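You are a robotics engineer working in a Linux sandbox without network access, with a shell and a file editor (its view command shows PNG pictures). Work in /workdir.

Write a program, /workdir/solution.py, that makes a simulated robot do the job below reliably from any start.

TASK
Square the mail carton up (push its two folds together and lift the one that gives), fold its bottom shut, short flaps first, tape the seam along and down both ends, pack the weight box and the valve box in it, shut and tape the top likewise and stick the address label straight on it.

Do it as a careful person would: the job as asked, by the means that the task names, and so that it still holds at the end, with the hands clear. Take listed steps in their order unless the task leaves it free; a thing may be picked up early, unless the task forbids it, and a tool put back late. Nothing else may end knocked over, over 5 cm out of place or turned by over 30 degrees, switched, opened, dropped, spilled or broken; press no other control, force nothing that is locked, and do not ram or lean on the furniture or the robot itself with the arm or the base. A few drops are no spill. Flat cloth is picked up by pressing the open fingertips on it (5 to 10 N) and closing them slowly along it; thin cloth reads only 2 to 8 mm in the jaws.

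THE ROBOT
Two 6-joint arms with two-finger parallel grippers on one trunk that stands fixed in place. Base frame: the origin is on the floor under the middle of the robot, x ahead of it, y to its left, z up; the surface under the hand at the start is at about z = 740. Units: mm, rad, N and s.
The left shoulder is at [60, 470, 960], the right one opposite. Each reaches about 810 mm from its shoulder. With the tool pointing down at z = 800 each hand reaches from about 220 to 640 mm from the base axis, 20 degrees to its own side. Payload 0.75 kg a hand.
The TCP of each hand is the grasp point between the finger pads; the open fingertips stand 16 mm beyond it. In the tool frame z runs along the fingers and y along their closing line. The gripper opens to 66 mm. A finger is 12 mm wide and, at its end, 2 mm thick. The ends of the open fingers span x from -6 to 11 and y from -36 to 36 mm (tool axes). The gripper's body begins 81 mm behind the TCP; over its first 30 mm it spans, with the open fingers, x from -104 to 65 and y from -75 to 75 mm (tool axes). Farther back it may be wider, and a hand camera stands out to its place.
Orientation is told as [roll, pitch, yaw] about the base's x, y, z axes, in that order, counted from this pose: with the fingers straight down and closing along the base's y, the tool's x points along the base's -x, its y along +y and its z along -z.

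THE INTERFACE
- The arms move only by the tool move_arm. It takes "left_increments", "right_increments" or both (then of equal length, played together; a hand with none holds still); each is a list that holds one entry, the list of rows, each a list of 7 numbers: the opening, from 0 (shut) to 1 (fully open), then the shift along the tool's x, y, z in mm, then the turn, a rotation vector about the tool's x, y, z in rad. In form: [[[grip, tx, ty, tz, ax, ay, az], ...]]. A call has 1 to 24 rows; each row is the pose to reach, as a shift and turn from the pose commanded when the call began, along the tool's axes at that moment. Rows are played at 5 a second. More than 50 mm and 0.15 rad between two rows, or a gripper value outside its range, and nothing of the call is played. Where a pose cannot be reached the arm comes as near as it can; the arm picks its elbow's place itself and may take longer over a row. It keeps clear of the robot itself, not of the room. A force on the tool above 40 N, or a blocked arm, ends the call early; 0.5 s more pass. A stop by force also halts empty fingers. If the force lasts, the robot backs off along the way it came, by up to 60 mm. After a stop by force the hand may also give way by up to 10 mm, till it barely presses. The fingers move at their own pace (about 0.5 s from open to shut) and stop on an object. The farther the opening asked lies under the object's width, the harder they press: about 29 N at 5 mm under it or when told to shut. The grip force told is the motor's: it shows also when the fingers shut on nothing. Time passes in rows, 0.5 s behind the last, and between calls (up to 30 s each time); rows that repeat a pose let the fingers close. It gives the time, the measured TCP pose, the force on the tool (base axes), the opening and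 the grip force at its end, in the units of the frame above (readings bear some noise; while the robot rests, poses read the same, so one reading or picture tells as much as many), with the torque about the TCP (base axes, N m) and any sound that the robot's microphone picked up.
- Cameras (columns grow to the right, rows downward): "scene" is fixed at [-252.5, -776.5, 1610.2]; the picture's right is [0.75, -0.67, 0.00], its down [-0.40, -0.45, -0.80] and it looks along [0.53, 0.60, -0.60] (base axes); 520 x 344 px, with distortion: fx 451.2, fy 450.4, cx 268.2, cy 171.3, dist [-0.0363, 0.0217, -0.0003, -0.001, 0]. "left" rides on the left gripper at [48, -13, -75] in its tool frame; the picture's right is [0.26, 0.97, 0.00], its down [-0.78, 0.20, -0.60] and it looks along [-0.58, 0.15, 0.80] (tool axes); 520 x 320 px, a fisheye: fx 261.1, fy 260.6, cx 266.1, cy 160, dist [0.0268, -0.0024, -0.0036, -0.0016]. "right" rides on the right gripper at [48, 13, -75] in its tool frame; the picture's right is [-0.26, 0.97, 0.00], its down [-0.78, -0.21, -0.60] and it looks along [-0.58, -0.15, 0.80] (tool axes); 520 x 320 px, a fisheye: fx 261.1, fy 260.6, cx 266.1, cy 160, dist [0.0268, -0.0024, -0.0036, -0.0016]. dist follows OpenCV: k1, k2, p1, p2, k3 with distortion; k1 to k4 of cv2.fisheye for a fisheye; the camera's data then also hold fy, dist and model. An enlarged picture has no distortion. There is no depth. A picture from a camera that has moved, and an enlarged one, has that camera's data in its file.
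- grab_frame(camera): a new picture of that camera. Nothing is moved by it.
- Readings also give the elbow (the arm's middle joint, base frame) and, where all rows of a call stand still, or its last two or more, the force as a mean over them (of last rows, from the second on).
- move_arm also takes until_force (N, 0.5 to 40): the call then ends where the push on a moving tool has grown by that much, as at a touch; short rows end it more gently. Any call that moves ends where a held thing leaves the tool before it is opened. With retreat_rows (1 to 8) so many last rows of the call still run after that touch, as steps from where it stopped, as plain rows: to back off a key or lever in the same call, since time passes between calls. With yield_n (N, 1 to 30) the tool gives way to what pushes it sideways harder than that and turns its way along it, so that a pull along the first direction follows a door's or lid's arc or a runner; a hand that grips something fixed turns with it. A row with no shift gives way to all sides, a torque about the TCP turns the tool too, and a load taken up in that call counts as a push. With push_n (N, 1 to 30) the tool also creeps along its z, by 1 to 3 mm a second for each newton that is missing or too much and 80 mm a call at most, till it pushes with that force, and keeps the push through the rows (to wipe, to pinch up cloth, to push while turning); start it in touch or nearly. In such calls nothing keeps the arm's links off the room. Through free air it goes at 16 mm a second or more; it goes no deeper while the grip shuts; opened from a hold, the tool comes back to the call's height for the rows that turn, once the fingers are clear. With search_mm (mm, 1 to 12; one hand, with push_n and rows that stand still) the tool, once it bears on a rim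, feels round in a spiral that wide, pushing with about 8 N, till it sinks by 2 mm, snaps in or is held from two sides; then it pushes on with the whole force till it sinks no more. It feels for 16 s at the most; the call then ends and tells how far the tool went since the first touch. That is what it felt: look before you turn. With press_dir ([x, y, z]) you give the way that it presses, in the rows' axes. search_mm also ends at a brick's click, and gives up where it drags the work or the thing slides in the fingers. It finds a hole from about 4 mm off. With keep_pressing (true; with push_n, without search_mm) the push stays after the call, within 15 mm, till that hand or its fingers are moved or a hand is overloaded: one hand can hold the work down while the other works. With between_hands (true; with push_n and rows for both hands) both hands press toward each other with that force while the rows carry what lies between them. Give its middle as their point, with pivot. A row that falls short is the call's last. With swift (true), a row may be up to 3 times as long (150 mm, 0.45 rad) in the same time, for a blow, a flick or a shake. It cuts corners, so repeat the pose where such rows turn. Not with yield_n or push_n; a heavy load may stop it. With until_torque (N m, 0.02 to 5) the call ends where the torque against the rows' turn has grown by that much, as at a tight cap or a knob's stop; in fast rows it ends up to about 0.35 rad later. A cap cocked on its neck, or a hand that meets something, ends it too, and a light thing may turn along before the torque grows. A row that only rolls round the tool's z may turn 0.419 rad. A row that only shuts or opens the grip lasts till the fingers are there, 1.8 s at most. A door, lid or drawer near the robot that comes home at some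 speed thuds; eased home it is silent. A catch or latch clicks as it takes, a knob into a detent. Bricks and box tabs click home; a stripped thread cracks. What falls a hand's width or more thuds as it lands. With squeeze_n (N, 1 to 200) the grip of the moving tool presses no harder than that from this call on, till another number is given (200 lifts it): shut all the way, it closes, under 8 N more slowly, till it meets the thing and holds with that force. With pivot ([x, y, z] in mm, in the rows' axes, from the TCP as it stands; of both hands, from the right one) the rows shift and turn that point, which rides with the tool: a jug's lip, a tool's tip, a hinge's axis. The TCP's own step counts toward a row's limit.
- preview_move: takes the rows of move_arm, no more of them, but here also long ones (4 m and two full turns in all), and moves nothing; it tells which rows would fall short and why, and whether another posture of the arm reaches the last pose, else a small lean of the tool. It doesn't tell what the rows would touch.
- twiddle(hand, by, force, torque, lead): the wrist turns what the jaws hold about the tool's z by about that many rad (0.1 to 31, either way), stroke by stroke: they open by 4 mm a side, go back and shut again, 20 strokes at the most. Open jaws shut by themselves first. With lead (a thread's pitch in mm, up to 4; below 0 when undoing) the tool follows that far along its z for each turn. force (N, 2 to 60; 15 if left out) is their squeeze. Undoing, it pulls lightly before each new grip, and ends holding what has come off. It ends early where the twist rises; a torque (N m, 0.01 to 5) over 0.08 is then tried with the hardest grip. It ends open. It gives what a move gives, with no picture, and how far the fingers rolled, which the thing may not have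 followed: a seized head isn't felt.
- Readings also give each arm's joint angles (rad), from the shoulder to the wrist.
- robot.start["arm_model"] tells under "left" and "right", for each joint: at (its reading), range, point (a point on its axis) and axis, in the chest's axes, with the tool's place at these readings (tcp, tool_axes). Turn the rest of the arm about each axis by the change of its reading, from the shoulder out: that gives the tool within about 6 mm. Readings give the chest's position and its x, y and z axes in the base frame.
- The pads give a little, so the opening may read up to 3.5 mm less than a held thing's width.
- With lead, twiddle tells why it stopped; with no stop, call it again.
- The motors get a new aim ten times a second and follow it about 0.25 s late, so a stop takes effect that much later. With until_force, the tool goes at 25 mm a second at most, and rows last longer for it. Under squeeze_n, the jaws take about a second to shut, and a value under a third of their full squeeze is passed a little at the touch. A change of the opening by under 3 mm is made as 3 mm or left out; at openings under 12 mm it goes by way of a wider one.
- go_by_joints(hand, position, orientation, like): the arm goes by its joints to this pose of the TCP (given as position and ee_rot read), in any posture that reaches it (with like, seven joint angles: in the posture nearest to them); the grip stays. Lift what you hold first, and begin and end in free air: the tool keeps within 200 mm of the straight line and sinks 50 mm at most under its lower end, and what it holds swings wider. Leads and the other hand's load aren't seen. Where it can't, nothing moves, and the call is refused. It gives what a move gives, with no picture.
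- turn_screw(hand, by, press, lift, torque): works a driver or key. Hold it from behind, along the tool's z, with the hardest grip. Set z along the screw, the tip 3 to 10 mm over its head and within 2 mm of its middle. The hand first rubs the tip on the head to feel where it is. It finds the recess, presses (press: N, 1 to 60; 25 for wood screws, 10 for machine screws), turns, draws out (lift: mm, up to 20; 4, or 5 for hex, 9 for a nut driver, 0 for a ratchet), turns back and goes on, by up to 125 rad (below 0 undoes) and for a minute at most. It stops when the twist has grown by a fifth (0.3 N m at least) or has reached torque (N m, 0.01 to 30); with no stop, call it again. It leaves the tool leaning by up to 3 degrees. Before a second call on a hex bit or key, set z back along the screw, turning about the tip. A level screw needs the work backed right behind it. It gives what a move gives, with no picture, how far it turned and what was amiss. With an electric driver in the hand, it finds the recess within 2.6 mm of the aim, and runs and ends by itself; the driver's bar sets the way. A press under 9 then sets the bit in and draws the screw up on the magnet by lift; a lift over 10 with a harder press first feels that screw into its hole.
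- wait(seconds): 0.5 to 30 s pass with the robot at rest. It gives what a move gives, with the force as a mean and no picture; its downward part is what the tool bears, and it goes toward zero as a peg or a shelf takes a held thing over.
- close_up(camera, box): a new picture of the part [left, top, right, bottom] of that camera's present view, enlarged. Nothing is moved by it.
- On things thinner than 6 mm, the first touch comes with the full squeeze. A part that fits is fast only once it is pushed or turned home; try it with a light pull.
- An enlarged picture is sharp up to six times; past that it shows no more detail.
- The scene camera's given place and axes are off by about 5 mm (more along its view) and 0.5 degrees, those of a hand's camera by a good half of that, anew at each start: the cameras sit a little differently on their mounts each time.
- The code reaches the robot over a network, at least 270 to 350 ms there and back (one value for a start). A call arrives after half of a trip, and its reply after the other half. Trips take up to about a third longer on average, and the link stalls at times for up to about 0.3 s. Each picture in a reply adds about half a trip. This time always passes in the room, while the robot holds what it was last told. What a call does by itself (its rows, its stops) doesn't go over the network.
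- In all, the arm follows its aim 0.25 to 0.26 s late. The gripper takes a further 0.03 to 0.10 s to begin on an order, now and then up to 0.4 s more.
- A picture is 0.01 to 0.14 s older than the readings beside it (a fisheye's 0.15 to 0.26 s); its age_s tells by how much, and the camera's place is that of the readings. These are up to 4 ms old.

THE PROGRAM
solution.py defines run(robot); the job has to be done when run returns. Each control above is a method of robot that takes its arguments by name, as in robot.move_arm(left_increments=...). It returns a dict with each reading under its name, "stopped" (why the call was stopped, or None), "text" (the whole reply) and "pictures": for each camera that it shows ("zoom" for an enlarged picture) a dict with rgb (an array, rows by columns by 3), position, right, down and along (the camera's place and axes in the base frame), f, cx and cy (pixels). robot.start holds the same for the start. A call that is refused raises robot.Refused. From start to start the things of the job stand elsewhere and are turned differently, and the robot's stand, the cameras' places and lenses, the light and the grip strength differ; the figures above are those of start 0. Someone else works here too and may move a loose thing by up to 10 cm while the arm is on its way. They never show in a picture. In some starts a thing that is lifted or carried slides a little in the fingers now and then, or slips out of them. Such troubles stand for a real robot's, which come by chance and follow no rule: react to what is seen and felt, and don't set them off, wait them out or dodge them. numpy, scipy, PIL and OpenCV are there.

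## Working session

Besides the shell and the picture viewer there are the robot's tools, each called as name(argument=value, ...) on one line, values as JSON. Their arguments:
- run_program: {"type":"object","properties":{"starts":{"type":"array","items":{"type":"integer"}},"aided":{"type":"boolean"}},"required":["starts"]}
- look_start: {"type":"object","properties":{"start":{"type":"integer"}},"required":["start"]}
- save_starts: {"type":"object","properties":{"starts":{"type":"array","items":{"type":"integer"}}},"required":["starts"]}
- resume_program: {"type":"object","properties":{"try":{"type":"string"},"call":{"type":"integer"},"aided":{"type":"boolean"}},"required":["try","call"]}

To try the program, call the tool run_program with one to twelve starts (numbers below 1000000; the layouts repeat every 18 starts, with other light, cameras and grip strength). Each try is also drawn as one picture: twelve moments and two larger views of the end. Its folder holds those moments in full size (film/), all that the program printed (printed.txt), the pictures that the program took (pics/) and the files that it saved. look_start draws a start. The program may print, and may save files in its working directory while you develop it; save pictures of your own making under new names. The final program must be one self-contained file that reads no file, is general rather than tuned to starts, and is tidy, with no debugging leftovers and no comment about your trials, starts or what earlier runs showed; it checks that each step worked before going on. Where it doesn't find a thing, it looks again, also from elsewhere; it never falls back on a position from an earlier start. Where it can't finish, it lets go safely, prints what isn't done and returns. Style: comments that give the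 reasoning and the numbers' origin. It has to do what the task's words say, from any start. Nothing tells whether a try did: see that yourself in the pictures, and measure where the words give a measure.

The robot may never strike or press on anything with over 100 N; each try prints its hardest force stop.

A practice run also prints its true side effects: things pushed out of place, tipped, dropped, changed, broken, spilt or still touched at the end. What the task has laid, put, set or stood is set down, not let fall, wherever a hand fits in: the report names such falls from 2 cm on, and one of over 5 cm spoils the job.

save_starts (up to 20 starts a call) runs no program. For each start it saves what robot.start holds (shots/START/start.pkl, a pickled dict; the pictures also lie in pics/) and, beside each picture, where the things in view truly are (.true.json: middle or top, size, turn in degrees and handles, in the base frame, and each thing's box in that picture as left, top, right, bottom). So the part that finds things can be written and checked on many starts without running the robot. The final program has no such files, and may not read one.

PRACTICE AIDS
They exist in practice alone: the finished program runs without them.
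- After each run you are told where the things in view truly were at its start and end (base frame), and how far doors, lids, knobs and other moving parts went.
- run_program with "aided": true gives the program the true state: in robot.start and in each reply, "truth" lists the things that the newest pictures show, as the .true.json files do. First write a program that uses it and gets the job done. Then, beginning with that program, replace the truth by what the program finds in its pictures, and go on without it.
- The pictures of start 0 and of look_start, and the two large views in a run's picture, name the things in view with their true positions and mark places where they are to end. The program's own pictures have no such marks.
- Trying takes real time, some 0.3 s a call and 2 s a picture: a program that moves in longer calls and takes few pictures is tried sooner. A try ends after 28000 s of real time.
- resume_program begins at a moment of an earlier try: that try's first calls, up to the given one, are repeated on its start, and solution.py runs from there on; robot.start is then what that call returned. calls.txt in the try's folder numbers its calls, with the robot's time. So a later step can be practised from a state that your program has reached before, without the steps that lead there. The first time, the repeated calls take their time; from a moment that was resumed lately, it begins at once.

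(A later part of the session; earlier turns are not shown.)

```bash
cd /workdir && cat src/2_see.py src/3_things.py
```

```text
# ---------------------------------------------------------------------------- the vision

class Stand:
    """The scene camera's mount; `cal` holds its turn and shift."""
    SPREAD = np.r_[[0.009] * 3, [6] * 3]

    def __init__(self):
        self.cal = np.zeros(6)

    def place(self, view):
        return view.origin + self.cal[3:], turn(self.cal[:3]) @ view.axes


class View:
    """A picture, sorted into the colours of the things, and the camera that took it."""

    def __init__(self, picture, mount):
        self.mount = mount
        self.origin = np.array(picture['position'])
        self.axes = np.column_stack([picture[k] for k in ('right', 'down', 'along')])
        if isinstance(mount, Arm):
            p, R = mount.told
            self.q, self.origin, self.axes = mount.now, R.T @ (self.origin - p), R.T @ self.axes
        self.focal = vec(picture['f'], picture.get('fy', picture['f']))
        self.middle = vec(picture['cx'], picture['cy'])
        self.fisheye = picture.get('model') == 'fisheye'
        k = np.r_[picture.get('dist', []), np.zeros(5)]
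        self.dist = k[:4] if self.fisheye else k[:2]       # the other terms are under 0.3 px
        # Log colour ratios hardly change with the light. The cast is taken out by the teal table,
        # whose ratios are green/red 0.32 and blue/green -0.025.
        r, g, b = np.log(cv2.GaussianBlur(np.float32(picture['rgb']), (0, 0), 0.7) + 2).transpose(2, 0, 1)
        gr, bg = g - r, b - g
        teal = (gr > 0.19) & (np.abs(bg) < 0.17) & (g > 4.2)
        if teal.sum() > 1500:
            gr = gr - np.clip(np.median(gr[teal]) - 0.32, -0.04, 0.08)
            bg = bg - np.median(bg[teal]) - 0.025
        level = np.median(g[teal]) if teal.any() else 5.0
        self.hue = np.dstack([gr, bg, 0.1 * g])
        lit = g > 3.3
        white = (np.abs(gr) < 0.13) & (np.abs(bg + 0.01) < 0.1) & (g > min(level + 0.08, 5.48))
        self.mask = {'table': lit & (gr > 0.19) & (np.abs(bg + 0.025) < 0.15),
                     'card': lit & (gr < 0.08) & (gr > -0.55) & (bg < -0.17) & (bg > -0.5),
                     'yellow': lit & (gr < 0.15) & (gr > -0.35) & (bg <= -0.5),
                     'blue': lit & (gr > 0.2) & (bg > 0.24),
                     'red': lit & (gr < -0.5) & (bg > -0.3),
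                     'white': filled(cv2.morphologyEx(np.uint8(white), cv2.MORPH_CLOSE, np.ones((3, 3))))}
        self.dark = (np.abs(gr) < 0.19) & (np.abs(bg) < 0.17) & (g < level - 0.3) | ~lit
        self.outlines = {}

    def place(self):
        return self.mount.place(self)

    def stretch(self, r):
        return 1 + sum(k * r ** (2 * i + 2) for i, k in enumerate(self.dist))

    def pixels(self, points):
        """Where points of the base frame show, and whether they are inside the picture."""
        origin, axes = self.place()
        d = (points - origin) @ axes
        off = np.hypot(d[:, 0], d[:, 1]) + 1e-9
        angle = np.minimum(np.arctan2(off, d[:, 2]), 1.3)
        r = angle if self.fisheye else np.tan(np.minimum(angle, 0.9))
        uv = self.middle + self.focal * d[:, :2] * (r * self.stretch(r) / off)[:, None]
        size = vec(*self.hue.shape[1::-1])
        return uv, (angle < 1.15) & ((uv > 1) & (uv < size - 2)).all(1)

    def rays(self, uv):
        """Unit rays of pixels, in the camera's axes."""
        xy = (uv - self.middle) / self.focal
        r = seen = np.linalg.norm(xy, axis=1) + 1e-9
        for _ in range(6):
            r = seen / self.stretch(r)
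        angle = r if self.fisheye else np.arctan(r)
        return np.column_stack([xy * (np.sin(angle) / seen)[:, None], np.cos(angle)])

    def shows(self, mask, points):
        uv, inside = self.pixels(points)
        u, v = np.where(inside[:, None], uv + 0.5, 0).astype(int).T
        return inside & mask[v, u]

    def outline(self, colour):
        """Rays along a colour's border and their outward directions.

        Only borders against what lies behind the thing count, so an arm in front adds no edge.
        """
        if colour not in self.outlines:
            mask = self.mask[colour]
            behind = {'white': ~mask, 'red': ~mask & ~self.dark}.get(colour, self.mask['table'])
            v, u = np.nonzero(mask & (cv2.erode(np.uint8(mask), np.ones((3, 3))) == 0))
            soft = cv2.GaussianBlur(np.float32(mask), (0, 0), 1.5)
            normal = unit(np.column_stack([-g[v, u] for g in np.gradient(soft)[::-1]]) + 1e-9)[::3]
            uv = np.column_stack([u, v])[::3]
            steps = np.arange(-3, 4.6, 0.5)
            line = (uv[:, None] + steps[:, None] * normal[:, None]).transpose(2, 0, 1)[::-1]
            good = (map_coordinates(np.uint8(mask), line[:, :, :3], order=0).all(1)
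                    & map_coordinates(np.uint8(behind), line[:, :, -2:], order=0).all(1))
            uv, normal = uv[good], normal[good]
            hue = np.dstack([map_coordinates(self.hue[..., c], line[:, good], order=1) for c in range(3)])
            hue = hue - hue[:, :1]
            share = np.einsum('nsc,nc->ns', hue, hue[:, -1]) / ((hue[:, -1] ** 2).sum(1)[:, None] + 1e-9)
            # The edge lies where the colour is half way over, to a fraction of a pixel.
            uv = uv + normal * (steps[-1] + 0.25 - 0.5 * np.clip(2 * share - 0.5, 0, 1).sum(1))[:, None]
            along = self.rays(uv + normal[:, ::-1] * (-1, 1)) - self.rays(uv)
            self.outlines[colour] = self.rays(uv), unit(np.cross(along, self.rays(uv)))
        return self.outlines[colour]


def filled(mask):
    outer = cv2.findContours(mask, cv2.RETR_EXTERNAL, cv2.CHAIN_APPROX_SIMPLE)[0]
    return cv2.drawContours(np.zeros_like(mask), outer, -1, 1, -1) > 0


# A shape is a union of blocks: arrays of their middles, axes and half sizes.
Shape = namedtuple('Shape', 'middle axes half colour')
CORNERS = np.array([(x, y, z) for x in (-1, 1) for y in (-1, 1) for z in (-1, 1)], float)
EDGE_MIDDLES = np.array([np.roll((0, a, b), k) for k in range(3) for a in (-1, 1) for b in (-1, 1)], float)


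def shape(blocks, p, R, colour=None):
    """Blocks given as (middle, axes, half sizes) in a thing's own frame, put at its pose."""
    middle, axes, half = (np.array(part, float) for part in zip(*blocks))
    return moved(Shape(middle, axes, half, colour), p, R)


def joined(*bodies):
    return Shape(*(np.concatenate([body[k] for body in bodies]) for k in range(3)), bodies[0].colour)


def moved(body, p, R):
    return body._replace(middle=p + body.middle @ R.T, axes=R @ body.axes)


def corners(body):
    return body.middle[:, None] + np.einsum('nij,nkj->nki', body.axes, CORNERS * body.half[:, None])


def cloud(body):
    """Points on the faces of a shape's blocks, 20 mm apart at most."""
    points = []
    for middle, axes, half in zip(*body[:3]):
        grid = np.stack(np.meshgrid(*[np.linspace(-1, 1, 2 + int(h / 10)) for h in half]), -1).reshape(-1, 3)
        points.append(middle + (grid[np.abs(grid).max(1) == 1] * half) @ axes.T)
    return np.vstack(points)


def distance(points, body):
    """From the nearest of the points to the shape; negative inside it."""
    d = np.abs((points - body.middle[:, None]) @ body.axes) - body.half[:, None]
    return (np.linalg.norm(np.maximum(d, 0), axis=2) + np.minimum(d.max(2), 0)).min()


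def edge_planes(body, eye, block, point, along):
    """Rays from the eye to points on the blocks' edges, and the planes through eye and edge."""
    ray = body.middle[block] + np.einsum('nij,nj->ni', body.axes[block], point * body.half[block]) - eye
    return unit(ray), unit(np.cross(ray, np.einsum('nij,nj->ni', body.axes[block], along)))


def silhouette(body, eye):
    """Points every 6 mm on those edges that bound the shape as seen from the eye."""
    local = np.einsum('nji,nj->ni', body.axes, eye - body.middle)
    facing = (local[:, None] * EDGE_MIDDLES > body.half[:, None]).sum(2)
    block, edge = np.nonzero(facing == 1)
    along = 1 - np.abs(EDGE_MIDDLES[edge])
    count = 1 + ((along * body.half[block]).sum(1) / 3).astype(int)
    t = np.concatenate([(2 * np.arange(n) + 1) / n - 1 for n in count])
    block, edge, along = (np.repeat(a, count, 0) for a in (block, edge, along))
    point = EDGE_MIDDLES[edge] + t[:, None] * along
    ray, normal = edge_planes(body, eye, block, point, along)
    outward = np.sign(np.einsum('ni,ni->n', normal, eye - body.middle[block]))[:, None]
    # A ray 2.5 mm beside a true outline point misses every block.
    beside = ray + normal * outward * 2.5 / np.linalg.norm(local, axis=1).mean()
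    slope = 1 / (np.einsum('bji,nj->nbi', body.axes, beside) + 1e-12)
    near, reach = -local * slope, body.half * np.abs(slope)
    free = ((near - reach).max(2) > (near + reach).min(2)).all(1)
    return block[free], point[free], (along * outward)[free]


Fit = namedtuple('Fit', 'x sigma points wrong')
PIXEL = 260       # errors are counted in pixels of a hand camera


def fit(views, model, prior, spread, start=None, gates=(12, 8, 5, 3, 3)):
    """Fits model(x), a list of shapes, to the outlines of their colours in all views.

    Each outline point is paired with the nearest silhouette point that faces the same way, within
    a gate that narrows. Gives x, its standard errors, the number of points that agree and the
    share of the shapes through which the table shows, which is near 0 if the fit is right.
    """
    x = np.array(prior if start is None else start, float)
    for gate in gates:
        pairs = []
        for (n, body), view in product(enumerate(model(x)), views):
            rays, normals = view.outline(body.colour)
            eye, axes = view.place()
            edges = silhouette(body, eye)
            if len(rays) and len(edges[0]):
                ray, normal = (a @ axes for a in edge_planes(body, eye, *edges))
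                scale = PIXEL if view.fisheye else 2 * PIXEL      # the scene camera is farther off
                far, k = cKDTree(np.hstack([ray * scale, normal * gate])).query(
                    np.hstack([rays * scale, normals * gate]))
                near = (far < gate + 3) & (np.einsum('ni,ni->n', normal[k], normals) > 0.8)
                if near.any():
                    pairs.append((n, view, rays[near] * scale, [e[k[near]] for e in edges]))

        def errors(x):
            bodies, places = model(x), {view: view.place() for view in views}
            return np.concatenate([[]] + [
                np.einsum('ni,ni->n', edge_planes(bodies[n], places[view][0], *edges)[1] @ places[view][1], rays)
                for n, view, rays, edges in pairs])

        error = errors(x)
        slopes = np.column_stack([(errors(x + d) - error) * 1e3 for d in np.diag(spread) / 1e3])
        # The points of one outline share their errors, so an outline counts for 40 of them at most.
        trust = np.concatenate([[]] + [np.full(len(pair[2]), 40 / (40 + len(pair[2]))) for pair in pairs])
        change = np.zeros(len(x))
        for _ in range(4):
            weight = trust / (1 + ((error + slopes @ change) * 3 / gate) ** 2) * min(1, 6 / gate) ** 2
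            normal_matrix = slopes.T @ (slopes * weight[:, None]) + np.eye(len(x))
            change = -np.linalg.solve(normal_matrix, slopes.T @ (weight * error) + (x - prior) / spread)
        x = x + change * spread
    table = own = 0.1
    for body, view in product(model(x), views):
        inner = (body.middle[:, None] + 0.75 * (corners(body) - body.middle[:, None])).reshape(-1, 3)
        table += view.shows(view.mask['table'], inner).sum()
        own += view.shows(view.mask[body.colour], inner).sum()
    return Fit(x, np.sqrt(np.diag(np.linalg.inv(normal_matrix))) * spread,
               int((np.abs(error + slopes @ change) < 1.5).sum()), table / (table + own))


CELL = 4          # mm a cell in plans of the table, which cover all that the arms reach
PLAN = np.dstack(np.meshgrid(np.arange(120, 860, CELL), np.arange(-900, 800, CELL), indexing='ij'))


def votes(views, colour, z):
    """For each cell of the plan, in how many views its point at height z has the colour."""
    points = np.column_stack([PLAN.reshape(-1, 2), np.full(PLAN.size // 2, z)])
    return sum(np.float32(v.shows(v.mask[colour], points)) for v in views).reshape(PLAN.shape[:2])


def footprint(body, origin, size):
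    """The cells that a shape covers, in a plan whose first cell lies at the origin."""
    plan = np.zeros(size, np.uint8)
    for block in corners(body):
        cv2.fillConvexPoly(plan, cv2.convexHull(np.int32((block[:, 1::-1] - origin[::-1]) / CELL + 0.5)), 1)
    return filled(plan)


def search(views, model, yaws, zone):
    """Rough x, y and yaw of a thing: where, in the zone, its footprint best covers its colour."""
    body = model(vec(0, 0, 0))
    points = corners(body).reshape(-1, 3)
    z = (points[:, 2].min() + points[:, 2].max()) / 2
    own, table = votes(views, body.colour, z), votes(views, 'table', z)
    evidence = (own - table) / (own + table + 0.5)
    n = int(np.linalg.norm(points[:, :2], axis=1).max() / CELL) + 6
    best = []
    for yaw in yaws:
        inside = footprint(model(vec(0, 0, yaw)), vec(-n, -n) * CELL, (2 * n + 1,) * 2)
        ring = (cv2.dilate(np.uint8(inside), np.ones((9, 9))) > 0) & ~inside
        score = cv2.filter2D(evidence, -1, np.float32(inside / inside.sum() - 0.4 * ring / ring.sum()),
                             borderType=cv2.BORDER_CONSTANT)
        score[~zone] = -9
        best.append((score.max(), *PLAN.reshape(-1, 2)[score.argmax()], yaw))
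    return vec(*max(best)[1:])


def find(views, model, guesses, spread):
    """The fit that most points agree with, from each guess and from a search round the first."""
    x = guesses[0]
    moved_to = search(views, lambda p: model(np.r_[p, x[3:]]), x[2] + np.arange(-7, 8) * 0.11, around(x, 160))
    fits = [fit(views, lambda x: [model(x)], guess, spread, gates=(24, 16, 10, 6, 4, 3, 3))
            for guess in [*guesses, np.r_[moved_to, x[3:]]]]
    return max(fits, key=lambda f: f.points * (1 - f.wrong) ** 4)


def sure(found):
    return found.points > 40 and found.wrong < 0.12 and found.sigma[:2].max() < 2.5 and found.sigma[2] < 0.025


def around(p, radius):
    return np.linalg.norm(PLAN - p[:2], axis=2) < radius


def depth(mask):
    """For each cell of the plan, how far inside the mask it lies; negative outside it."""
    inside, outside = (cv2.distanceTransform(np.uint8(m), cv2.DIST_L2, 5) for m in (mask, ~mask))
    return (inside - outside) * CELL


def on_plan(plan, points):
    cells = np.clip((points[:, :2] - PLAN[0, 0]) / CELL + 0.5, 0, vec(*plan.shape) - 1).astype(int)
    return plan[cells[:, 0], cells[:, 1]]


# ---------------------------------------------------------------------------- the things
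# All sizes are measured on the things. A pose x begins with x, y and yaw on the table.

EYE = np.eye(3)
CARD = 3.5                    # thickness of the card
WIDE, LONG = 85, 120          # half the carton between its creases, across and along the seam
DEEP = {'long': 51, 'short': 47}      # from its middle to the creases of the flaps
FLAP = 86
FACE = DEEP['long'] + CARD / 2        # from its middle to a shut face
END = LONG + CARD                     # ... to the outside of an end wall
RIM = DEEP['long'] + FLAP             # ... and to the edge of an open flap
BOTTOM_UP, UPRIGHT = TABLE + RIM - 1, TABLE + FACE     # heights of its middle


def carton_blocks(shear, upper=(0, 0, 0), lower=(0, 0, 0)):
    """The carton with z along its tube and y along the seam; shear 0 is square, -pi/2 flat.

    upper and lower give how far the short flaps, the long flap at +x and that at -x are folded in.
    """
    across = vec(np.cos(shear), np.sin(shear), 0)
    blocks = []
    for s in (1, -1):
        walls = (('long', s * WIDE * across, rz((1 - s) * np.pi / 2), LONG - 0.4, 1 + (s < 0)),
                 ('short', vec(0, s * LONG, 0), rz(shear + s * np.pi / 2), WIDE - 2.4, 0))
        for kind, inner, R, half, k in walls:         # R's x is the wall's outward normal
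            middle = inner + R[:, 0] * CARD / 2
            blocks.append((middle, R, (CARD / 2, half + 1, DEEP[kind])))
            for end, folds in ((1, upper), (-1, lower)):
                F = R @ ry(-end * folds[k])
                blocks.append((middle + end * (DEEP[kind] * UP + FLAP / 2 * F[:, 2]), F,
                               (CARD / 2, half - 1, FLAP / 2)))
    return blocks


def lying_middle(x):
    """Middle and axes of the carton as it lies on its front wall, bottom towards the robot.

    x holds the pose of the front wall and the angle by which the carton is open.
    """
    R = rz(x[2]) @ ry(-np.pi / 2)
    return vec(x[0], x[1], TABLE) + R @ vec(CARD + WIDE * np.sin(x[3]), -WIDE * np.cos(x[3]), 0), R


def lying(x):
    return shape(carton_blocks(x[3] - np.pi / 2), *lying_middle(x), 'card')


def flat(x):
    return lying((*x[:3], 0.035))        # the folds keep it 2 degrees open


def standing(x, height):
    """The carton on end; x goes on with its shear and the folds of its upper flaps."""
    lower = (np.pi / 2,) * 3 if height == UPRIGHT else (0, 0, 0)
    return shape(carton_blocks(x[3], x[4:7], lower), vec(x[0], x[1], height), rz(x[2]), 'card')


def solid(body, yaw):
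    """One block round the whole shape."""
    points = corners(body).reshape(-1, 3) @ rz(yaw)
    low, high = points.min(0), points.max(0)
    return shape([((low + high) / 2, EYE, (high - low) / 2)], ZERO, rz(yaw))


BOXES = {'weight box': ('blue', vec(120, 55, 36)), 'valve box': ('yellow', vec(110, 52, 40))}


def box(name, x, base=TABLE, less=0):
    colour, size = BOXES[name]
    return shape([((size - less)[2] / 2 * UP, EYE, (size - less) / 2)], vec(x[0], x[1], base), rz(x[2]), colour)


def box_seen(name, x, base=TABLE):
    return box(name, x, base, vec(0.7, 0.7, 3.3))      # its colour ends short of its edges


LABEL_Z = TABLE + 75          # height of the label on its feeder
LABEL_HALF = vec(57, 38, 0.3)


def label(x, z=LABEL_Z):
    """The label, whose white blooms by 1 mm; its x points from the free end into the feeder."""
    return shape([(ZERO, EYE, LABEL_HALF + (1, 1, 0))], vec(x[0], x[1], z - 1), rz(x[2]), 'white')


def feeder(x):
    """The feeder and the label's free end, which is rigid and must not be pressed on."""
    return shape([((26, 0, -37.5), EYE, (59, 60, 37.5)), (ZERO, EYE, LABEL_HALF + 4 * UP)],
                 vec(x[0], x[1], LABEL_Z), rz(x[2]))


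# The tape gun's frame: x towards its nose, z along the roller's axis, up as it lies.
GUN_Z = TABLE + 29
ROLLER = vec(141, -50.5, 0)           # the roller's middle
ROLLER_R = 12
HANDLE = ((-88, -17, 0), EYE, (62.5, 10, 13.5))
HUB = [((36, 10.5, 25), rz(a), (36, 7.2, 0.5)) for a in np.arange(8) * np.pi / 8]      # a disc
GUN_RED = shape([HANDLE] + HUB, ZERO, EYE, 'red')
GUN_BULK = shape([HANDLE, ((120, -38, 0), EYE, (33, 25, 29))]
                 + [((37, 10, 0), rz(a), (53, 22, 29)) for a in np.arange(4) * np.pi / 4], ZERO, EYE)


def gun(x, part=GUN_RED):
    return moved(part, vec(x[0], x[1], GUN_Z), rz(x[2]))


PLATFORM = shape([((0, 0, 805), EYE, (181, 700, 34))], ZERO, EYE)      # the robot's own, with its margin


@lru_cache(None)
def hand(name, grip):
    """A gripper in its tool frame: rail, housing, camera, wrist and the tapering fingers."""
    jaw, lens = 33 * grip, -13 * SIDE[name]
    spans = [((-25, -75, -111), (25, 75, -81)), ((-104, -22, -135), (-25, 22, -85)),
             ((25, lens - 9, -100), (62, lens + 9, -66)), ((-32, -32, -230), (32, 32, -111))]
    for tip, root, half, thick in ((16, 0, 7, 5), (0, -15, 9, 10), (-15, -32, 12, 17), (-32, -50, 15, 24),
                                   (-50, -81, 20, 38)):
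        spans += [((-half, jaw, root), (half, jaw + thick, tip)), ((-half, -jaw - thick, root), (half, -jaw, tip))]
    body = shape([(np.add(a, b) / 2, EYE, np.subtract(b, a) / 2) for a, b in spans], ZERO, EYE)
    return body, cloud(body)
```

```bash
cd /workdir && cat src/4_paths.py
```

```text
# ---------------------------------------------------------------------------- the paths
# A path is a dict of legs, in order; a leg gives each hand that takes part a list of aims.
# Angles of the carton and its flaps are in degrees.

class Place:
    """An upright frame at a pose x on the table and at a height."""

    def __init__(self, x, z):
        self.p, self.R, self.yaw = vec(x[0], x[1], z), rz(x[2]), x[2]

    def at(self, *point):
        return self.p + self.R @ point

    def local(self, p):
        return self.R.T @ (p - self.p)

    def aim(self, point, R, grip, push=ZERO, tip=TIP):
        """The aim that brings `tip`, a point of the hand, to a point; all given in this frame."""
        return Aim(self.at(*(point - R @ tip)), self.R @ R, grip, self.R @ push)


def side_on(side, lean):
    """Fingers down and closing along x, the hand leaning out along y, its housing turned in."""
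    return rx(-side * lean) @ rz(-side * np.pi / 2) @ DOWN


def both(aim, *rows, **options):
    """A leg in which each hand does the same on its own side."""
    return {name: [aim(side, *row, **options) for row in rows] for name, side in SIDE.items()}


def dragging(x, goal, near):
    """Slides the flat carton to the goal under both hands' fingertips, `near` mm off its middle."""
    def at(t, up=0, force=0):
        carton = Place(x[:3] + (goal[:3] - x[:3]) * t, TABLE)
        return both(lambda side: carton.aim(vec(-near, side * 100, 10 + up), side_on(side, 0.26), 0.6, -force * UP), ())

    return {'above': at(0, 110), 'near': at(0, 14), 'press': chained(at(0), at(0, force=9)),
            'drag': chained(*[at(t, force=9) for t in (0.25, 0.5, 0.75, 1)]), 'off': chained(at(1), at(1, 110))}


FOLD_TIPS = {'left': vec(-6, 0, 16), 'right': vec(2, -33, 16)}     # fingertip edges in the folds


def squaring(x, shift, lean, height=10):
    """Opens the flat carton and overbends it, so that it springs back to square.

    The card's hinges lie at its inner faces, so each fold ends in a notch. A fingertip sits in
    each, the right one `height` over the table, and they press with about 15 N by an overlap
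    of 12 mm each. The right fold is the one that gives: it is lifted along its arc round the
    front wall, which the left hand lets slide to the right by `shift`, away from the feeder.
    """
    c = Place(x, TABLE)
    fold, start = 116 - shift, np.degrees(x[3]) * (x[3] > 0.12)

    def left(y, z, lean):
        return c.aim(vec(0, y, z), side_on(1, lean), 0.6, tip=FOLD_TIPS['left'])

    def notch(angle, press, fold=fold, up=0):
        a, radius = np.radians(angle), 168 - press
        point = vec(0, fold - 237.5 - radius * np.cos(a), max(height, 6 + radius * np.sin(a)) + up)
        return c.aim(point, rx(0.3) @ DOWN, 1, tip=FOLD_TIPS['right'])

    def opening(*angles):
        leg = {'left': [], 'right': []}
        for angle in np.maximum(angles, start):
            part = np.clip((angle - max(start, 20)) / 70, 0, 1)
            overlap = np.interp(angle, (8, 30, 60, 90), (12, 10, 5, 2))
            slant = np.interp(angle, (20, 90), (lean, 0.85))      # keeps the housing off the rising wall
            y = 116 - shift * part
            leg['left'].append(left(y - overlap, max(2, 12 * np.sin(slant) - 0.5), slant))
            leg['right'].append(notch(angle, np.interp(angle, (20, 40, 90), (0, 6, 10)), y + overlap))
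        return leg

    slant = np.interp(start, (20, 90), (lean, 0.85))
    # The left arm goes first: pushing at full stretch, its joints' friction would read as an overload.
    return {'above': {'left': [left(136, 130, slant)], 'right': [notch(start, -18, 116, 118)]},
            'near': {'left': [left(136, 20, slant)], 'right': [notch(start, -18, 116, 8)]},
            'low': {'left': [left(128, 2, slant)], 'right': [notch(start, -15, 116)]},
            'back up': {'left': opening(0)['left']},
            'press': {'right': opening(0)['right']},
            'lift': opening(8, 16, 23),
            'open': opening(30, 40, 50, 60, 70, 80, 90),
            'pin': {'right': [notch(95, 14, fold + 2)]},
            'leave': {'left': [left(fold + 40, 14, 0.85), left(fold + 50, 100, 0.7)]},
            'over': {'right': [notch(a, np.interp(a, (105, 134), (12, 4))) for a in (100, 106, 113, 120, 127, 134)]},
            'back': {'right': [notch(a, 3) for a in (130, 120, 110, 100, 90)]},
            'off': {'right': [notch(90, -12, fold - 8), notch(90, -70, fold - 50)]}}


def clamp(p, R, gap, rolls, force=0, tilt=0):
    """Both hands' fingertips flat on the end walls of a carton with axes R, in line with p.

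    Fingertips slip on card unless they lie flat, or tilt by 0.3 at most towards their camera.
    """
    leg = {}
    for (name, side), roll in zip(SIDE.items(), rolls):
        hand_axes = R @ ry(roll - np.pi / 2) @ rx(side * np.pi / 2) @ ry(-tilt)
        tip = TIP + (6 * min(1, 8 * tilt), 0, 0)
        leg[name] = [Aim(p + R[:, 1] * side * (END + gap) - hand_axes @ tip, hand_axes, 0.9, -side * force * R[:, 1])]
    return leg


def chained(*legs):
    return {name: [aim for leg in legs for aim in leg[name]] for name in legs[0]}


CLAMP = 8         # N; 7 N on flat fingertips lift the empty carton


def clamped(at, lift, steps, above):
    """Legs of a move with the carton between the hands; at(t, up, gap, force) runs from t 0 to 1."""
    return {'above': at(0, above, 26, 0),
            'near': at(0, 0, 14, 0),
            'press': chained(at(0, 0, 0, 0), at(0, 0, 0, CLAMP)),
            'lift': at(0, lift(0), 0, CLAMP),
            'turn': chained(*[at(t, lift(t), 0, CLAMP) for t in np.arange(1, steps + 1) / steps]),
            'down': at(1, 0, 0, CLAMP),
            'off': chained(at(1, 0, 0, 0), at(1, 0, 12, 0), at(1, 60, 30, 0))}


def standing_up(x, goal):
    """Takes the lying carton between the hands and stands it, bottom up, at the goal."""
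    start, end = lying_middle(x)[0], vec(goal[0], goal[1], BOTTOM_UP)

    def at(t, up, gap, force):
        R = rz(x[2] + (goal[2] - x[2]) * t) @ ry((t - 1) * np.pi / 2)
        return clamp(start + (end - start) * t + up * UP + R @ (24, 0, 8), R, gap, (-np.pi / 2,) * 2, force)

    return clamped(at, lambda t: 30 + 25 * np.sin(np.pi * t), 12, 90)


def turning(x, goal, turned):
    """Takes the standing carton to the goal; `turned` is how it stands at first and at last.

    That is 0 for bottom up and 1 for upright; in between its open flaps swing past the robot and
    the wrists roll from housing up to housing down. They hold 30 mm from the middle and tilt up
    at the end, which keeps the housings off the table.
    """
    hold, over = 30, turned[1] - turned[0]
    x = vec(x[0], x[1], min(x[2], 0.52))      # as far as the right wrist bends; the squeeze aligns the carton

    def at(t, up, gap, force):
        a = np.pi * (turned[0] + over * t)
        pose = x[:3] + (goal[:3] - x[:3]) * t
        z = max((RIM - 1 - hold) * np.cos(a), -(FACE + hold) * np.cos(a)) + (WIDE + CARD) * np.sin(a)
        return clamp(vec(pose[0] + 35 * np.sin(a), pose[1], TABLE + z + up), rz(pose[2]) @ ry(a), gap,
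                     (np.pi - 0.3, np.pi), force, np.interp(a, (np.pi / 2, np.pi), (0, 0.27)))

    return clamped(at, lambda t: over * (25 + 30 * np.sin(np.pi * t) ** 2), 2 + 18 * over, 50)


def on_flap(kind, angle, radius, off, force):
    """Outward distance and height of a point on a flap's outer face, and of a push on it."""
    a, out = np.radians(angle), CARD + off
    crease = WIDE if kind == 'long' else LONG
    return (crease - radius * np.sin(a) + out * np.cos(a), DEEP[kind] + radius * np.cos(a) + out * np.sin(a),
            -force * np.cos(a), -force * np.sin(a))


def folding_short(carton):
    """Folds both short flaps at once, so that the pushes cancel and the light carton stays put.

    A flap comes to rest at 0.6 of the angle it was held at, and the long flaps jam on a short
    one that stands under 84 degrees. So they are bent in to 150.
    """
    def aim(side, angle, force=0, off=0, up=0):
        y, z, push_y, push_z = on_flap('short', angle, np.interp(angle, (70, 110, 147), (55, 50, 54)), off, force)
        # Leaning keeps the two housings apart; deep in, the finger has to be steeper than the flap.
        lean = np.interp(angle, (0, 90, 147), (0.75, 0.58, 0.38) if side > 0 else (0.6, 0.5, 0.28))
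        return carton.aim(vec(0, side * y, z + up), side_on(side, lean), 0.6, vec(0, side * push_y, push_z))

    return {'above': both(aim, (0,), off=55, up=30),
            'near': both(aim, (0,), off=22),
            'fold': both(aim, (0, 2), *[(a, 4) for a in (20, 45, 70, 90, 110, 130, 147)]),
            'back': both(aim, (130,), (110,), (80,)),
            'off': both(aim, (45,), off=25, up=60)}


HOLD = 19         # N on the shut flaps; the table then holds the carton against 8 N from the side


def folding_long(carton, start):
    """Folds both long flaps at once from the angle `start`, each with the inner finger of a hand.

    Then the left hand slides over the seam and holds both. It rocks on the way, so that the outer
    finger passes over the wall's edge and the inner one over the seam.
    """
    def aim(side, angle, force=0, off=0, up=0, back=0, slide=0, rock=0):
        x, z, push_x, push_z = on_flap('long', angle, np.interp(angle, (20, 60), (75, 62)), off, force)
        # At first the leaning fingers touch 20 mm up their flanks; those points in line turn nothing.
        y = 55 if side > 0 else np.interp(angle, (25, 55), (95, 72)) - back
        z += 4 * np.sin(np.radians(angle)) + 35 * abs(rock)       # the leaning tip's low corner
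        lean = np.interp(angle, (30, 90), (1.0, 0.85)) if side > 0 else 0.8      # the left one reaches far
        return carton.aim(vec(side * (x + 35 - slide), y, z + up), ry(rock) @ side_on(side, lean), 1,
                          vec(side * push_x, 0, push_z))

    angles = np.linspace(start, 90, 9)
    return {'above': both(aim, (start,), off=22, up=45),
            'near': both(aim, (start,), off=22),
            'fold': both(aim, *[(a, 5) for a in angles]),
            'apart': {'right': [aim(-1, 90, 6, back=90)]},
            'span': {'left': [aim(1, 90, force, slide=slide, rock=rock) for slide, rock, force in (
                (0, -0.08, 5), (15, -0.08, 5), (15, 0.08, 6), (50, 0.08, 6), (58, 0, 8), (58, 0, HOLD))]},
            'off': {'right': [aim(-1, 90, back=100, up=15), aim(-1, 90, back=175, up=90)]}}


def spreading(carton):
    """Bends the long top flaps outwards: a hand with a box needs 3 mm more than lies between them."""
    def aim(side, angle, force=0, off=0, up=0):
        x, z, push_x, push_z = on_flap('long', -angle, 68, -CARD - 3 - off, -force)
        return carton.aim(vec(side * x, 60, z + up), side_on(side, 0.8), 0, vec(side * push_x, 0, push_z))

    return {'above': both(aim, (0,), off=14, up=50),
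            'near': both(aim, (0,), off=14),
            'fold': both(aim, *[(a, 3) for a in range(0, 67, 11)]),
            'off': chained(both(aim, (30,), off=10), both(aim, (30,), off=10, up=60))}


# A grasp from above: its shift along the box, and the hand's pitch, turn and sideways lean.
Grasp = namedtuple('Grasp', 'shift pitch turn lean')


def box_aim(name, x, grasp, base, grip):
    """A hand on a box whose bottom is at `base`."""
    R = rz(grasp.turn) @ rx(grasp.lean) @ ry(-grasp.pitch) @ DOWN
    return Place(x, base).aim(vec(grasp.shift, 0, BOXES[name][1][2] - 3), R, grip, tip=ZERO)


def carrying(name, x, goal, grasp, back=0, up=10):
    """Takes a box from x to the goal with the left hand, drawing it `back` towards the robot first.

    Beside the robot's platform the hand has to lean away; the box aligns itself in the jaws.
    """
    def at(x, up, grip=0, lean=0):
        return box_aim(name, x, grasp._replace(lean=lean), TABLE + up, grip)

    free, goal = x - (back, 0, 0), vec(*goal[:2], x[2] + shortest(goal[2] - x[2]))
    lean = grasp.lean
    grip = at(x, 0, 1, lean)
    near = grip._replace(p=grip.p - (28 + 35 * abs(lean)) * grip.R[:, 2])      # in along the fingers
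    legs = {'above': [near._replace(p=near.p + 55 * UP)], 'near': [near], 'grip': [grip],
            'lift': [at(x, 8 + 25 * abs(lean), 0, lean)],
            'carry': [at(free, 8 + 25 * abs(lean), 0, lean), at(free, up + 25 * abs(lean), 0, lean), at(goal, up), at(goal, 8)],
            'down': [at(goal, -1)], 'off': [at(goal, -1, 1), at(goal, 90, 1)]}
    return {leg: {'left': aims} for leg, aims in legs.items()}


PACK_GRASP = Grasp(0, 0.15, 0, 0)       # pitched, so that the housing clears the spread flap
OVER_FLAPS = UPRIGHT + RIM + 10


def packing(name, x, carton, base):
    """Takes a box from x and sets it down across the carton's middle.

    The boxes are stacked there because the short flaps' edges swing to 34 mm from the middle.
    """
    x = vec(*x[:2], carton.yaw + shortest(x[2] - carton.yaw))
    inside = (*carton.at(-4, 0, 0)[:2], carton.yaw)
    beside = (*(0.25 * x[:2] + 0.75 * carton.at(0, END + 75, 0)[:2]), carton.yaw)

    def at(x, base, grip=0):
        return box_aim(name, x, PACK_GRASP, base, grip)

    return {'above': {'right': [at(x, TABLE + 70, 1)]},
            'near': {'right': [at(x, TABLE + 28, 1)]},
            'grip': {'right': [at(x, TABLE, 1)]},
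            'lift': {'right': [at(x, TABLE + 20)]},
            'carry': {'right': [at(x, TABLE + 60), at(beside, OVER_FLAPS), at(inside, OVER_FLAPS)]},
            'lower': {'right': [at(inside, base + 18)]},
            'down': {'right': [at(inside, base - 1)]},
            'off': {'right': [at(inside, base - 1, 1), at(inside, OVER_FLAPS, 1)]}}


# The gun is too heavy to hold level by friction. It is picked with the hand upright and then let
# pivot in the jaws until its handle rests against the housing; GUN_HELD is how it then sits:
# the tilt between hand and gun, and the TCP's x, y and z in the gun's frame.
GUN_PICK = vec(0, -42, -17.6, 2)
GUN_HELD = vec(0.87, -52.8, -17.9, -9.8)


def gun_in_hand(held):
    """The gun's origin and axes in the tool frame."""
    R = (ry(-held[0]) @ rx(np.pi)).T
    return -R @ held[1:4], R


def gun_lifting(x):
    def at(up, grip, tilt=0):
        return {'right': [Place(x, GUN_Z + up).aim(GUN_PICK[1:], ry(-tilt) @ rx(np.pi), grip, tip=ZERO)]}

    return {'above': at(110, 0.9), 'near': at(35, 0.9), 'grip': at(0, 0.9),
            'lift': chained(at(25, 0), at(60, 0, 0.25), at(100, 0, 0.5), at(150, 0, 0.75))}


def taping(carton, held, force):
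    """Rolls tape up the near end wall, along the seam and down the far one, 60 mm on each wall.

    Tape takes only where the roller presses with over 4 N. The roller would catch on the edges,
    so it is lifted round them and pressed on only once it has landed. The gun leans as the arm's
    reach allows, and on the far wall so far that its blade stays clear. Halfway, when the tape
    holds the flaps, the left hand makes way and pins the carton beside the seam.
    """
    origin, axes = gun_in_hand(held)
    wall, top = END + ROLLER_R, FACE + ROLLER_R

    def roller(y, z, lean, push_y=0, push_z=0):
        R = rx(-lean) @ np.array([[0, 0, -1], [0, -1, 0], [-1, 0, 0]])
        push = vec(0, push_y, push_z + 2)         # the gun's weight comes to 2 N at the roller
        give = 3 * (push @ R[:, 1]) * R[:, 1] + 0.3 * push       # mm a newton, of the jaws and of the card
        return carton.aim(vec(0, y, z) + give, R @ axes.T, 0, push, origin + axes @ ROLLER)

    def seam(*ys):
        return [roller(y, top, np.interp(y, (-112, -40, 114), (-0.5, 0, 0.75)), 0, -force - 2) for y in ys]

    def pin(up, force=0):
        return carton.aim(vec(70, 70 + up / 3, FACE + 2 + up), ry(0.7) @ side_on(1, 0.7), 0, -force * UP)

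    return {'show': {'right': [roller(-240, 15, 0)]},
            'near': {'right': [roller(-160, 3, -0.6)]},
            'touch': {'right': [roller(-wall, 3, -0.6), roller(-wall, 3, -0.6, force)]},
            'up': {'right': [roller(-wall, 42, -0.6, force)]},
            'corner': {'right': [roller(-wall - 3, 42, -0.6), roller(-wall, top + 8, -0.55), roller(-112, top + 8, -0.5),
                                 roller(-112, top, -0.5), *seam(-112)]},
            'start': {'right': seam(-94, -76, -58, -40)},
            'pin': {'left': [carton.aim(vec(0, 55, FACE + 30), side_on(1, 0.85), 1), pin(25), pin(0), pin(0, HOLD)]},
            'along': {'right': seam(-14, 12, 38, 64, 90, 115)},
            'over': {'right': [roller(115, top, 0.75), roller(124, top + 3, 0.8), roller(wall, top - 3, 0.85),
                               roller(wall + 4, 50, 0.9), roller(wall + 4, 39, 0.9)]},
            'press': {'right': [roller(wall, 39, 0.9), roller(wall, 39, 0.9, -force)]},
            'down': {'right': [roller(wall, -1, 0.9, -force)]},
            'cut': {'right': [roller(wall, -1, 0.75, -5), roller(wall + 3, -1, 0.62, -5), roller(155, 0, 0.6),
                              roller(155, 40, 0.4), roller(150, 110, 0.2)]},
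            'off': {'left': [pin(0), pin(60)], 'right': [roller(100, 130, 0), roller(-150, 130, 0)]}}


PINCH = 19        # mm of the label's free end that the jaws take


def label_aim(edge, point, pitch, skew, grip):
    """The left hand with its fingertips at a point in the frame of the label's free edge."""
    return edge.aim(vec(*point), ry(pitch) @ rz(skew) @ rx(-np.pi / 2) @ ry(np.pi / 2), grip)


def peeling(x, skew):
    """Pinches the label's free end, the hand turned by `skew`, and draws it off back and up."""
    edge = Place((*Place(x, 0).at(-LABEL_HALF[0], 0, 0)[:2], x[2]), LABEL_Z)

    def at(grip, *points):
        return {'left': [label_aim(edge, (a, a * np.tan(skew) * (a < -30), z), 0.3, skew, grip) for a, z in points]}

    return {'above': at(0.4, (-40, 60)), 'near': at(0.4, (-20, 2)), 'grip': at(0.4, (PINCH, -3)),
            'peel': at(0, (16, 5), (10, 15), (0, 30), (-20, 60), (-25, 130))}


def labelling(carton, across, skew):
    """Lays the label lengthwise on the flap at `across`, its drooping far end first.

    The right hand presses that end on, the left one lets go and the right one wipes the rest down.
    """
    far = -57
    edge = Place((*carton.at(across, far, 0)[:2], carton.yaw - np.pi / 2), carton.p[2] + FACE + 7)

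    def left(grip, *points):
        return [label_aim(edge, (-y, 0, z), 0.45, skew, grip) for y, z in points]

    def right(y, up, force=0):
        return carton.aim(vec(across, far + y, FACE + up), side_on(-1, 0.5), 0.5, -force * UP)

    return {'above': {'left': left(0, (70, 110))},
            'lay': {'left': left(0, (70, 62), (78, 50), (88, 30), (93, 12))},
            'come': {'right': [right(19, 80)]},
            'press': {'right': [right(19, 15), right(19, 0), right(19, 0, 8)]},
            'half': {'left': left(0, (93, 3)), 'right': [right(57, 0, 8)]},
            'open': {'left': left(0.2, (93, 8))},
            'out': {'left': left(0.2, (130, 22), (200, 90))},
            'wipe': {'right': [right(104, 0, 8)]},
            'off': {'right': [right(104, 0), right(104, 60), right(-60, 120)]}}
```

```bash
cd /workdir && cat src/5_plan.py src/6_look.py
```

```text
# ---------------------------------------------------------------------------- the planning

REST = {'left': vec(-0.18, -0.28, 1.9, 0, 1.52, -0.18), 'right': vec(-0.32, -0.25, 1.87, 0, 1.52, -0.32)}
AMPLE = 20        # mm of room beyond which one plan is as good as another


def slack(q):
    """Room left to a straight elbow in mm, and to the joints' ends and a straight wrist at 150 mm a rad."""
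    if q is None:
        return -99
    reach = (UPPER + FOREARM) * (1 - np.cos(max(0, q[2] - CRANK) / 2))
    return min(reach - 1, 150 * min(margin(q) - 0.02, abs(q[4]) - 0.05))


def sampled(aims):
    yield aims[0]
    for a, b in zip(aims, aims[1:]):
        w = turn_of(a.R.T @ b.R)
        n = 1 + int(max(np.linalg.norm(b.p - a.p) / 22, np.linalg.norm(w) / 0.2))
        for t in np.arange(1, n + 1) / n:
            yield Aim(a.p + (b.p - a.p) * t, a.R @ turn(w * t), b.grip)


def aims_of(path, name):
    return [aim for leg in path.values() for aim in leg.get(name, [])]


def best(options, room, cost=lambda option: 0, floor=-np.inf, ample=AMPLE):
    """The option with the most room for its cost, and that room.

    room(option, floor) counts up to `ample`, and may give up once it is under the floor.
    """
    options = sorted(options, key=cost)
    check(options, 'there is no free place')
    top, choice = floor - cost(options[0]), options[0]
    for option in options:
        if top >= ample - cost(option):
            break
        value = min(ample, room(option, top + cost(option))) - cost(option)
        if value > top:
            top, choice = value, option
    return choice, top + cost(choice)


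class Planner(Rig):
    """Knows what stands on the table and keeps the hands clear of it."""

    def __init__(self, robot):
        super().__init__(robot)
        self.things = {}                                   # name: shape
        self.loads = {}                                    # hand: points of what it holds, tool frame
        self.table = np.zeros(PLAN.shape[:2])              # how far inside the table's edge a cell is
        self.tall = np.full(PLAN.shape[:2], 999.0)         # how far from the leaflet's easel

    def obstacles(self, *but, other=None):
        """The things but those named; with `other`, also the hand that is not that one."""
        hands = [moved(hand(a.name, round(a.grip, 1))[0], a.p, a.R) for a in self.arms.values()
                 if other not in (None, a.name)]
        return joined(PLATFORM, *hands, *[body for name, body in self.things.items() if name not in but])

    def clearance(self, points, obstacles):
        height = points[:, 2] - TABLE       # the easel is 265 mm tall and leans back by half its height
        easel = np.maximum(on_plan(self.tall, points - np.outer(height, (0.5, 0, 0))), height - 265).min()
        return min(easel, distance(points, obstacles))

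    def rehearse(self, name, aims, obstacles=None, load=None, floor=-np.inf):
        """The least room that a hand has along its aims, and the joints it should begin with."""
        arm, poses = self.arms[name], list(sampled(aims))

        def reach(q, floor):
            room = slack(q)
            for pose in poses[1:]:
                if room <= max(floor, -99):
                    break
                before, q = q, arm.joints(pose, q)
                room = min(room, slack(q) if q is not None and np.abs(q - before).max() < 1.5 else -99)
            return min(room, AMPLE)

        first = arm.joints(poses[0])
        if first is None:
            return -99, None
        flipped = arm.joints(poses[0], first * (1, 1, 1, 1, -1, 1) - np.pi * np.sign(first) * (0, 0, 0, 1, 0, 1))
        first, room = best((first, flipped), lambda q, top: reach(q, max(top, floor)))
        for pose in poses if obstacles else ():
            if room <= floor:
                break
            points = hand(name, round(pose.grip, 1))[1]
            if load is not None and pose.grip == 0:
                points = np.vstack([points, load])
            room = min(room, self.clearance(pose.p + points @ pose.R.T, obstacles))
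        return room, first

    def judge(self, paths, obstacles, floor=-np.inf, load=None):
        """The least room on any of the paths; it looks at reach first, which is quicker."""
        room = AMPLE
        for against, path, name in product((None, obstacles), paths, SIDE):
            aims = aims_of(path, name)
            if aims and room > floor:
                room = min(room, self.rehearse(name, aims, against, load, floor)[0])
        return room

    def travel(self, name, goal, grip=None):
        """Swings a hand to an aim or to joint readings by the shortest way that is clear."""
        arm = self.arms[name]
        if isinstance(goal, Aim):
            goal, grip = arm.joints(goal), goal.grip
        check(margin(goal) > 0.02, 'a place is out of reach')
        grip = arm.grip if grip is None else grip
        obstacles = self.obstacles(other=name)
        points = hand(name, round(max(grip, arm.grip), 1))[1]
        if name in self.loads:
            points = np.vstack([points, self.loads[name]])

        def room(q):
            p, R = arm.pose(q)
            placed = p + points @ R.T
            return min(self.clearance(placed, obstacles), placed[:, 2].min() - TABLE, 2 * AMPLE)

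        def raised(q):
            p, R = arm.pose(q)
            home = unit((arm.shoulder - p) * (1, 1, 0))
            ups = [arm.joints(Aim(p + up * UP + back * home, R), q) for up, back in ((70, 0), (60, 70), (170, 70))]
            return [[]] + [[up] for up in ups if margin(up) > 0.1 and np.abs(up - q).max() < 1.2]

        ends = room(arm.q), room(goal)

        def score(way, floor):
            value = AMPLE
            for a, b in zip([arm.q, *way], way):
                n = 2 + int(np.abs((b - a) * (3, 3, 3, 1, 1, 1)).max() / 0.2)
                for q in np.linspace(a, b, n)[1:]:
                    # The room asked for grows with the distance from either end, which may be tight.
                    wanted = min(2 * AMPLE, *[e + 40 * np.abs(q - end).max() for e, end in zip(ends, (arm.q, goal))])
                    value = min(value, AMPLE + room(q) - wanted)
                    if value <= floor:
                        return value
            return value

        ways = [a + via + b + [goal] for via in ([], [REST[name]]) for a in raised(arm.q) for b in raised(goal)]
        self.swing(name, best(ways, score, lambda way: np.abs(np.diff([arm.q, *way], axis=0)).max(1).sum())[0], grip)

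    def approach(self, path, *names):
        """Brings the hands to their first aims of a path, in wrist postures that last through it."""
        for name in names or SIDE:
            aims = aims_of(path, name)
            if aims:
                room, q = self.rehearse(name, aims)
                check(room > -6, 'a place is out of reach')
                self.travel(name, q, aims[0].grip)


# ---------------------------------------------------------------------------- the looking

# Postures to survey the table from. Two of each arm look along its own side. The others are spread
# so that their pictures of the flat carton fix the arm's offsets to about 1.5 mm at the fingertips.
SURVEY = {
    'left': [(-0.08, -0.03, 1.66, -0.6, 1.52, -1.55), (-0.67, 0.19, 1.37, -0.51, 1.26, -2.08),
             (-0.96, 0.65, 1.15, -0.33, 0.49, -1.96), (-1.3, 0.66, 0.83, 0.32, 1.83, -1.08),
             (-1.46, 0.78, 1.06, 0.94, 1.06, 0.06), (-1.16, -0.15, 2.29, 0.59, 0.54, -0.83),
             (-0.51, 0.43, 1.68, -0.98, 1.27, -0.19), (-0.82, 0.79, 0.95, -0.75, 1.56, 1.01),
             (-0.78, 0.22, 2.02, -1.25, 0.48, 1.38)],
    'right': [(-0.55, -0.79, 2.49, 0.64, 0.98, -2.17), (0.4, 0.35, 1.75, 0.75, 1.72, -1.4),
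              (1.18, 0.47, 1.37, -0.57, 1.35, -0.66), (1.39, -0.2, 2.41, -1.25, 0.89, -1.99),
              (0.78, 0.4, 1.54, -0.43, 1.66, 1.2), (-0.11, 0.12, 2.0, 0.2, 1.52, -0.02),
              (-0.52, -0.52, 2.38, 1.01, 1.27, 0.62), (-0.07, -0.1, 1.74, 0.59, 1.6, 1.42),
              (-0.61, 0.22, 1.33, 0.49, 1.95, 0.99)]}
ANYWHERE = vec(50, 50, 0.3)       # spread of a pose that the pictures alone are to settle
SEEN = {'carton': flat, 'weight box': partial(box_seen, 'weight box'), 'valve box': partial(box_seen, 'valve box'),
        'label': label, 'tape gun': gun}


class Looker(Planner):
    """Finds the things and keeps their poses in self.x."""

    def __init__(self, robot):
        super().__init__(robot)
        self.stand = Stand()
        self.first = {name: View(picture, self.arms.get(name, self.stand))
                      for name, picture in robot.start['pictures'].items()}
        self.x = {}
        self.height = None        # of the carton's middle, once it stands
        self.tries = 0            # how often the present step has failed

    def view(self, camera):
        picture = self.take(self.robot.grab_frame(camera=camera))['pictures'][camera]
        return View(picture, self.arms.get(camera, self.stand))

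    def close_up(self, point, radius):
        uv = self.first['scene'].pixels(point + radius * np.vstack([EYE, -EYE]))[0]
        size = vec(*self.first['scene'].hue.shape[1::-1])
        box = np.r_[np.clip(uv.min(0) - 12, 0, size - 60), np.clip(uv.max(0) + 12, 60, size)]
        return View(self.robot.close_up(camera='scene', box=[int(v) for v in box])['pictures']['zoom'], self.stand)

    def model(self, name):
        if name != 'carton':
            return SEEN[name]
        return partial(standing, height=self.height) if self.height else lying

    def place(self, name, x):
        self.x[name] = x = vec(*x)
        if name == 'carton':
            self.things[name] = solid(self.model(name)(x), x[2])
        else:
            self.things[name] = box(name, x) if name in BOXES else feeder(x) if name == 'label' else gun(x, GUN_BULK)

    def survey(self):
        for name in SIDE:
            self.swing(name, [REST[name]], 1)
        views = [self.view('scene')]
        for name, postures in SURVEY.items():
            for q in postures:
                self.swing(name, [vec(*q) + (0.06 * self.tries, 0, 0, 0, 0, 0)], 1)
                views.append(self.view(name))
            self.swing(name, [REST[name]], 1)
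        self.calibrate(views + [self.view('scene')])

    def calibrate(self, views):
        """Fits the offsets of arms and cameras together with the things, and maps the table."""
        change = np.linalg.norm(cv2.GaussianBlur(views[0].hue - views[-1].hue, (0, 0), 1.5), axis=2)
        check(cv2.erode(np.uint8(change > 0.15), np.ones((3, 3))).sum() < 600, 'something moved during the survey')
        x = {}

        def together(start, gates):
            def model(v):
                self.left.cal, self.right.cal, self.stand.cal = np.split(v[:36], (15, 30))
                return [SEEN[name](pose) for name, pose in zip(x, v[36:].reshape(-1, 3))]

            poses = np.concatenate(list(x.values()))
            found = fit(views, model, np.r_[np.zeros(36), poses],
                        np.r_[Arm.SPREAD, Arm.SPREAD, Stand.SPREAD, np.tile(ANYWHERE, len(x))], np.r_[start, poses], gates)
            x.update(zip(list(x), found.x[36:].reshape(-1, 3)))
            check(found.points > 1500 and found.wrong < 0.06, 'the pictures of the table disagree')
            return found.x[:36]

        self.left.cal, self.right.cal, self.stand.cal = np.split(np.zeros(36), (15, 30))
        x['carton'] = search(views, flat, np.arange(-0.8, 1, 0.08), around(vec(420, -100), 300))
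        offsets = together(np.zeros(36), (40, 30, 24, 16, 10, 6, 4, 3, 3))
        beside = (depth(footprint(flat(x['carton']), PLAN[0, 0], PLAN.shape[:2])) < -15) & (PLAN[..., 0] < 720)
        left = PLAN[..., 1] > x['carton'][1]
        half_turn = np.arange(-1.5, 1.6, 0.1)
        for name in ('weight box', 'valve box', 'label', 'tape gun'):
            start = search(views, SEEN[name], half_turn, beside & (~left if name == 'tape gun' else left))
            found = find(views, SEEN[name], [start], ANYWHERE)
            check(sure(found), f'the {name} is not to be seen')
            x[name] = found.x
        together(offsets, (6, 4, 3, 3))
        for name, pose in x.items():
            self.place(name, np.r_[pose, 0.035] if name == 'carton' else pose)
        # The table is where two views show it or a known thing lies; behind that stands the easel.
        known = np.any([footprint(body, PLAN[0, 0], PLAN.shape[:2]) for body in self.things.values()], 0)
        seen = np.uint8((votes(views, 'table', TABLE) >= 2) | known)
        seen = filled(cv2.morphologyEx(seen, cv2.MORPH_CLOSE, np.ones((9, 9)), borderValue=0))
        self.table = depth(seen)
        self.tall = -depth(~seen & (PLAN[..., 0] > 560))

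    def outlook(self, name, point, away):
        """Brings a hand's camera to look down at a point from `away` mm; each new try, from elsewhere."""
        arm, lens = self.arms[name], self.first[name]
        bearing = np.arctan2(*(point - arm.shoulder)[1::-1])
        obstacles = self.obstacles(other=name)

        def aim(option):
            R = rz(bearing + option[0]) @ ry(-option[1]) @ DOWN
            return Aim(point - R @ (lens.origin + away * lens.axes[:, 2]), R, 1)

        wanted = 0.5 * np.sin(2.1 * self.tries)
        option, room = best(product(np.arange(-5, 6) * 0.25, (-0.15, 0, 0.15, 0.3, 0.45, 0.6)),
                            lambda option, floor: self.rehearse(name, [aim(option)], obstacles, None, floor)[0],
                            lambda option: 4 * abs(option[0] - wanted) + 6 * abs(option[1]))
        if room > 5:
            self.travel(name, aim(option))

    def look(self, name, *hands, stay=()):
        """Finds a thing anew, from outlooks of some hands and from where others `stay`."""
        x, model = self.x[name], self.model(name)
        points = corners(model(x)).reshape(-1, 3)
        point, radius = (points.min(0) + points.max(0)) / 2, np.ptp(points, axis=0).max() / 2
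        for hand_name in hands:
            self.outlook(hand_name, point, 200 + radius)
        views = [self.view(hand_name) for hand_name in hands + stay] + [self.close_up(point, radius + 60)]
        guesses, spread = [x], np.r_[ANYWHERE, (0.06, 0.1, 0.4, 0.4) if self.height else (0.4,)][:len(x)]
        if len(x) > 3 and hands:          # card springs back, by more or less than expected
            guesses += [np.r_[x[:3], a] for a in (0.035, 0.5, 1, 1.5)] if len(x) == 4 else [
                np.r_[x[:5], a, a] for a in (-0.4, 0, 0.9, 1.55)]
        found = find(views, model, guesses, spread)
        check(sure(found), f'the {name} is not to be seen')
        self.place(name, found.x)
        return self.x[name]

    def glance(self, name, *hands):
        """A last look from where the hands are, since someone may have moved the thing."""
        before = self.x[name]
        x = self.look(name, stay=hands)
        check(np.linalg.norm(x[:2] - before[:2]) < 12 and abs(x[2] - before[2]) < 0.12, f'the {name} has moved')
        return x
```

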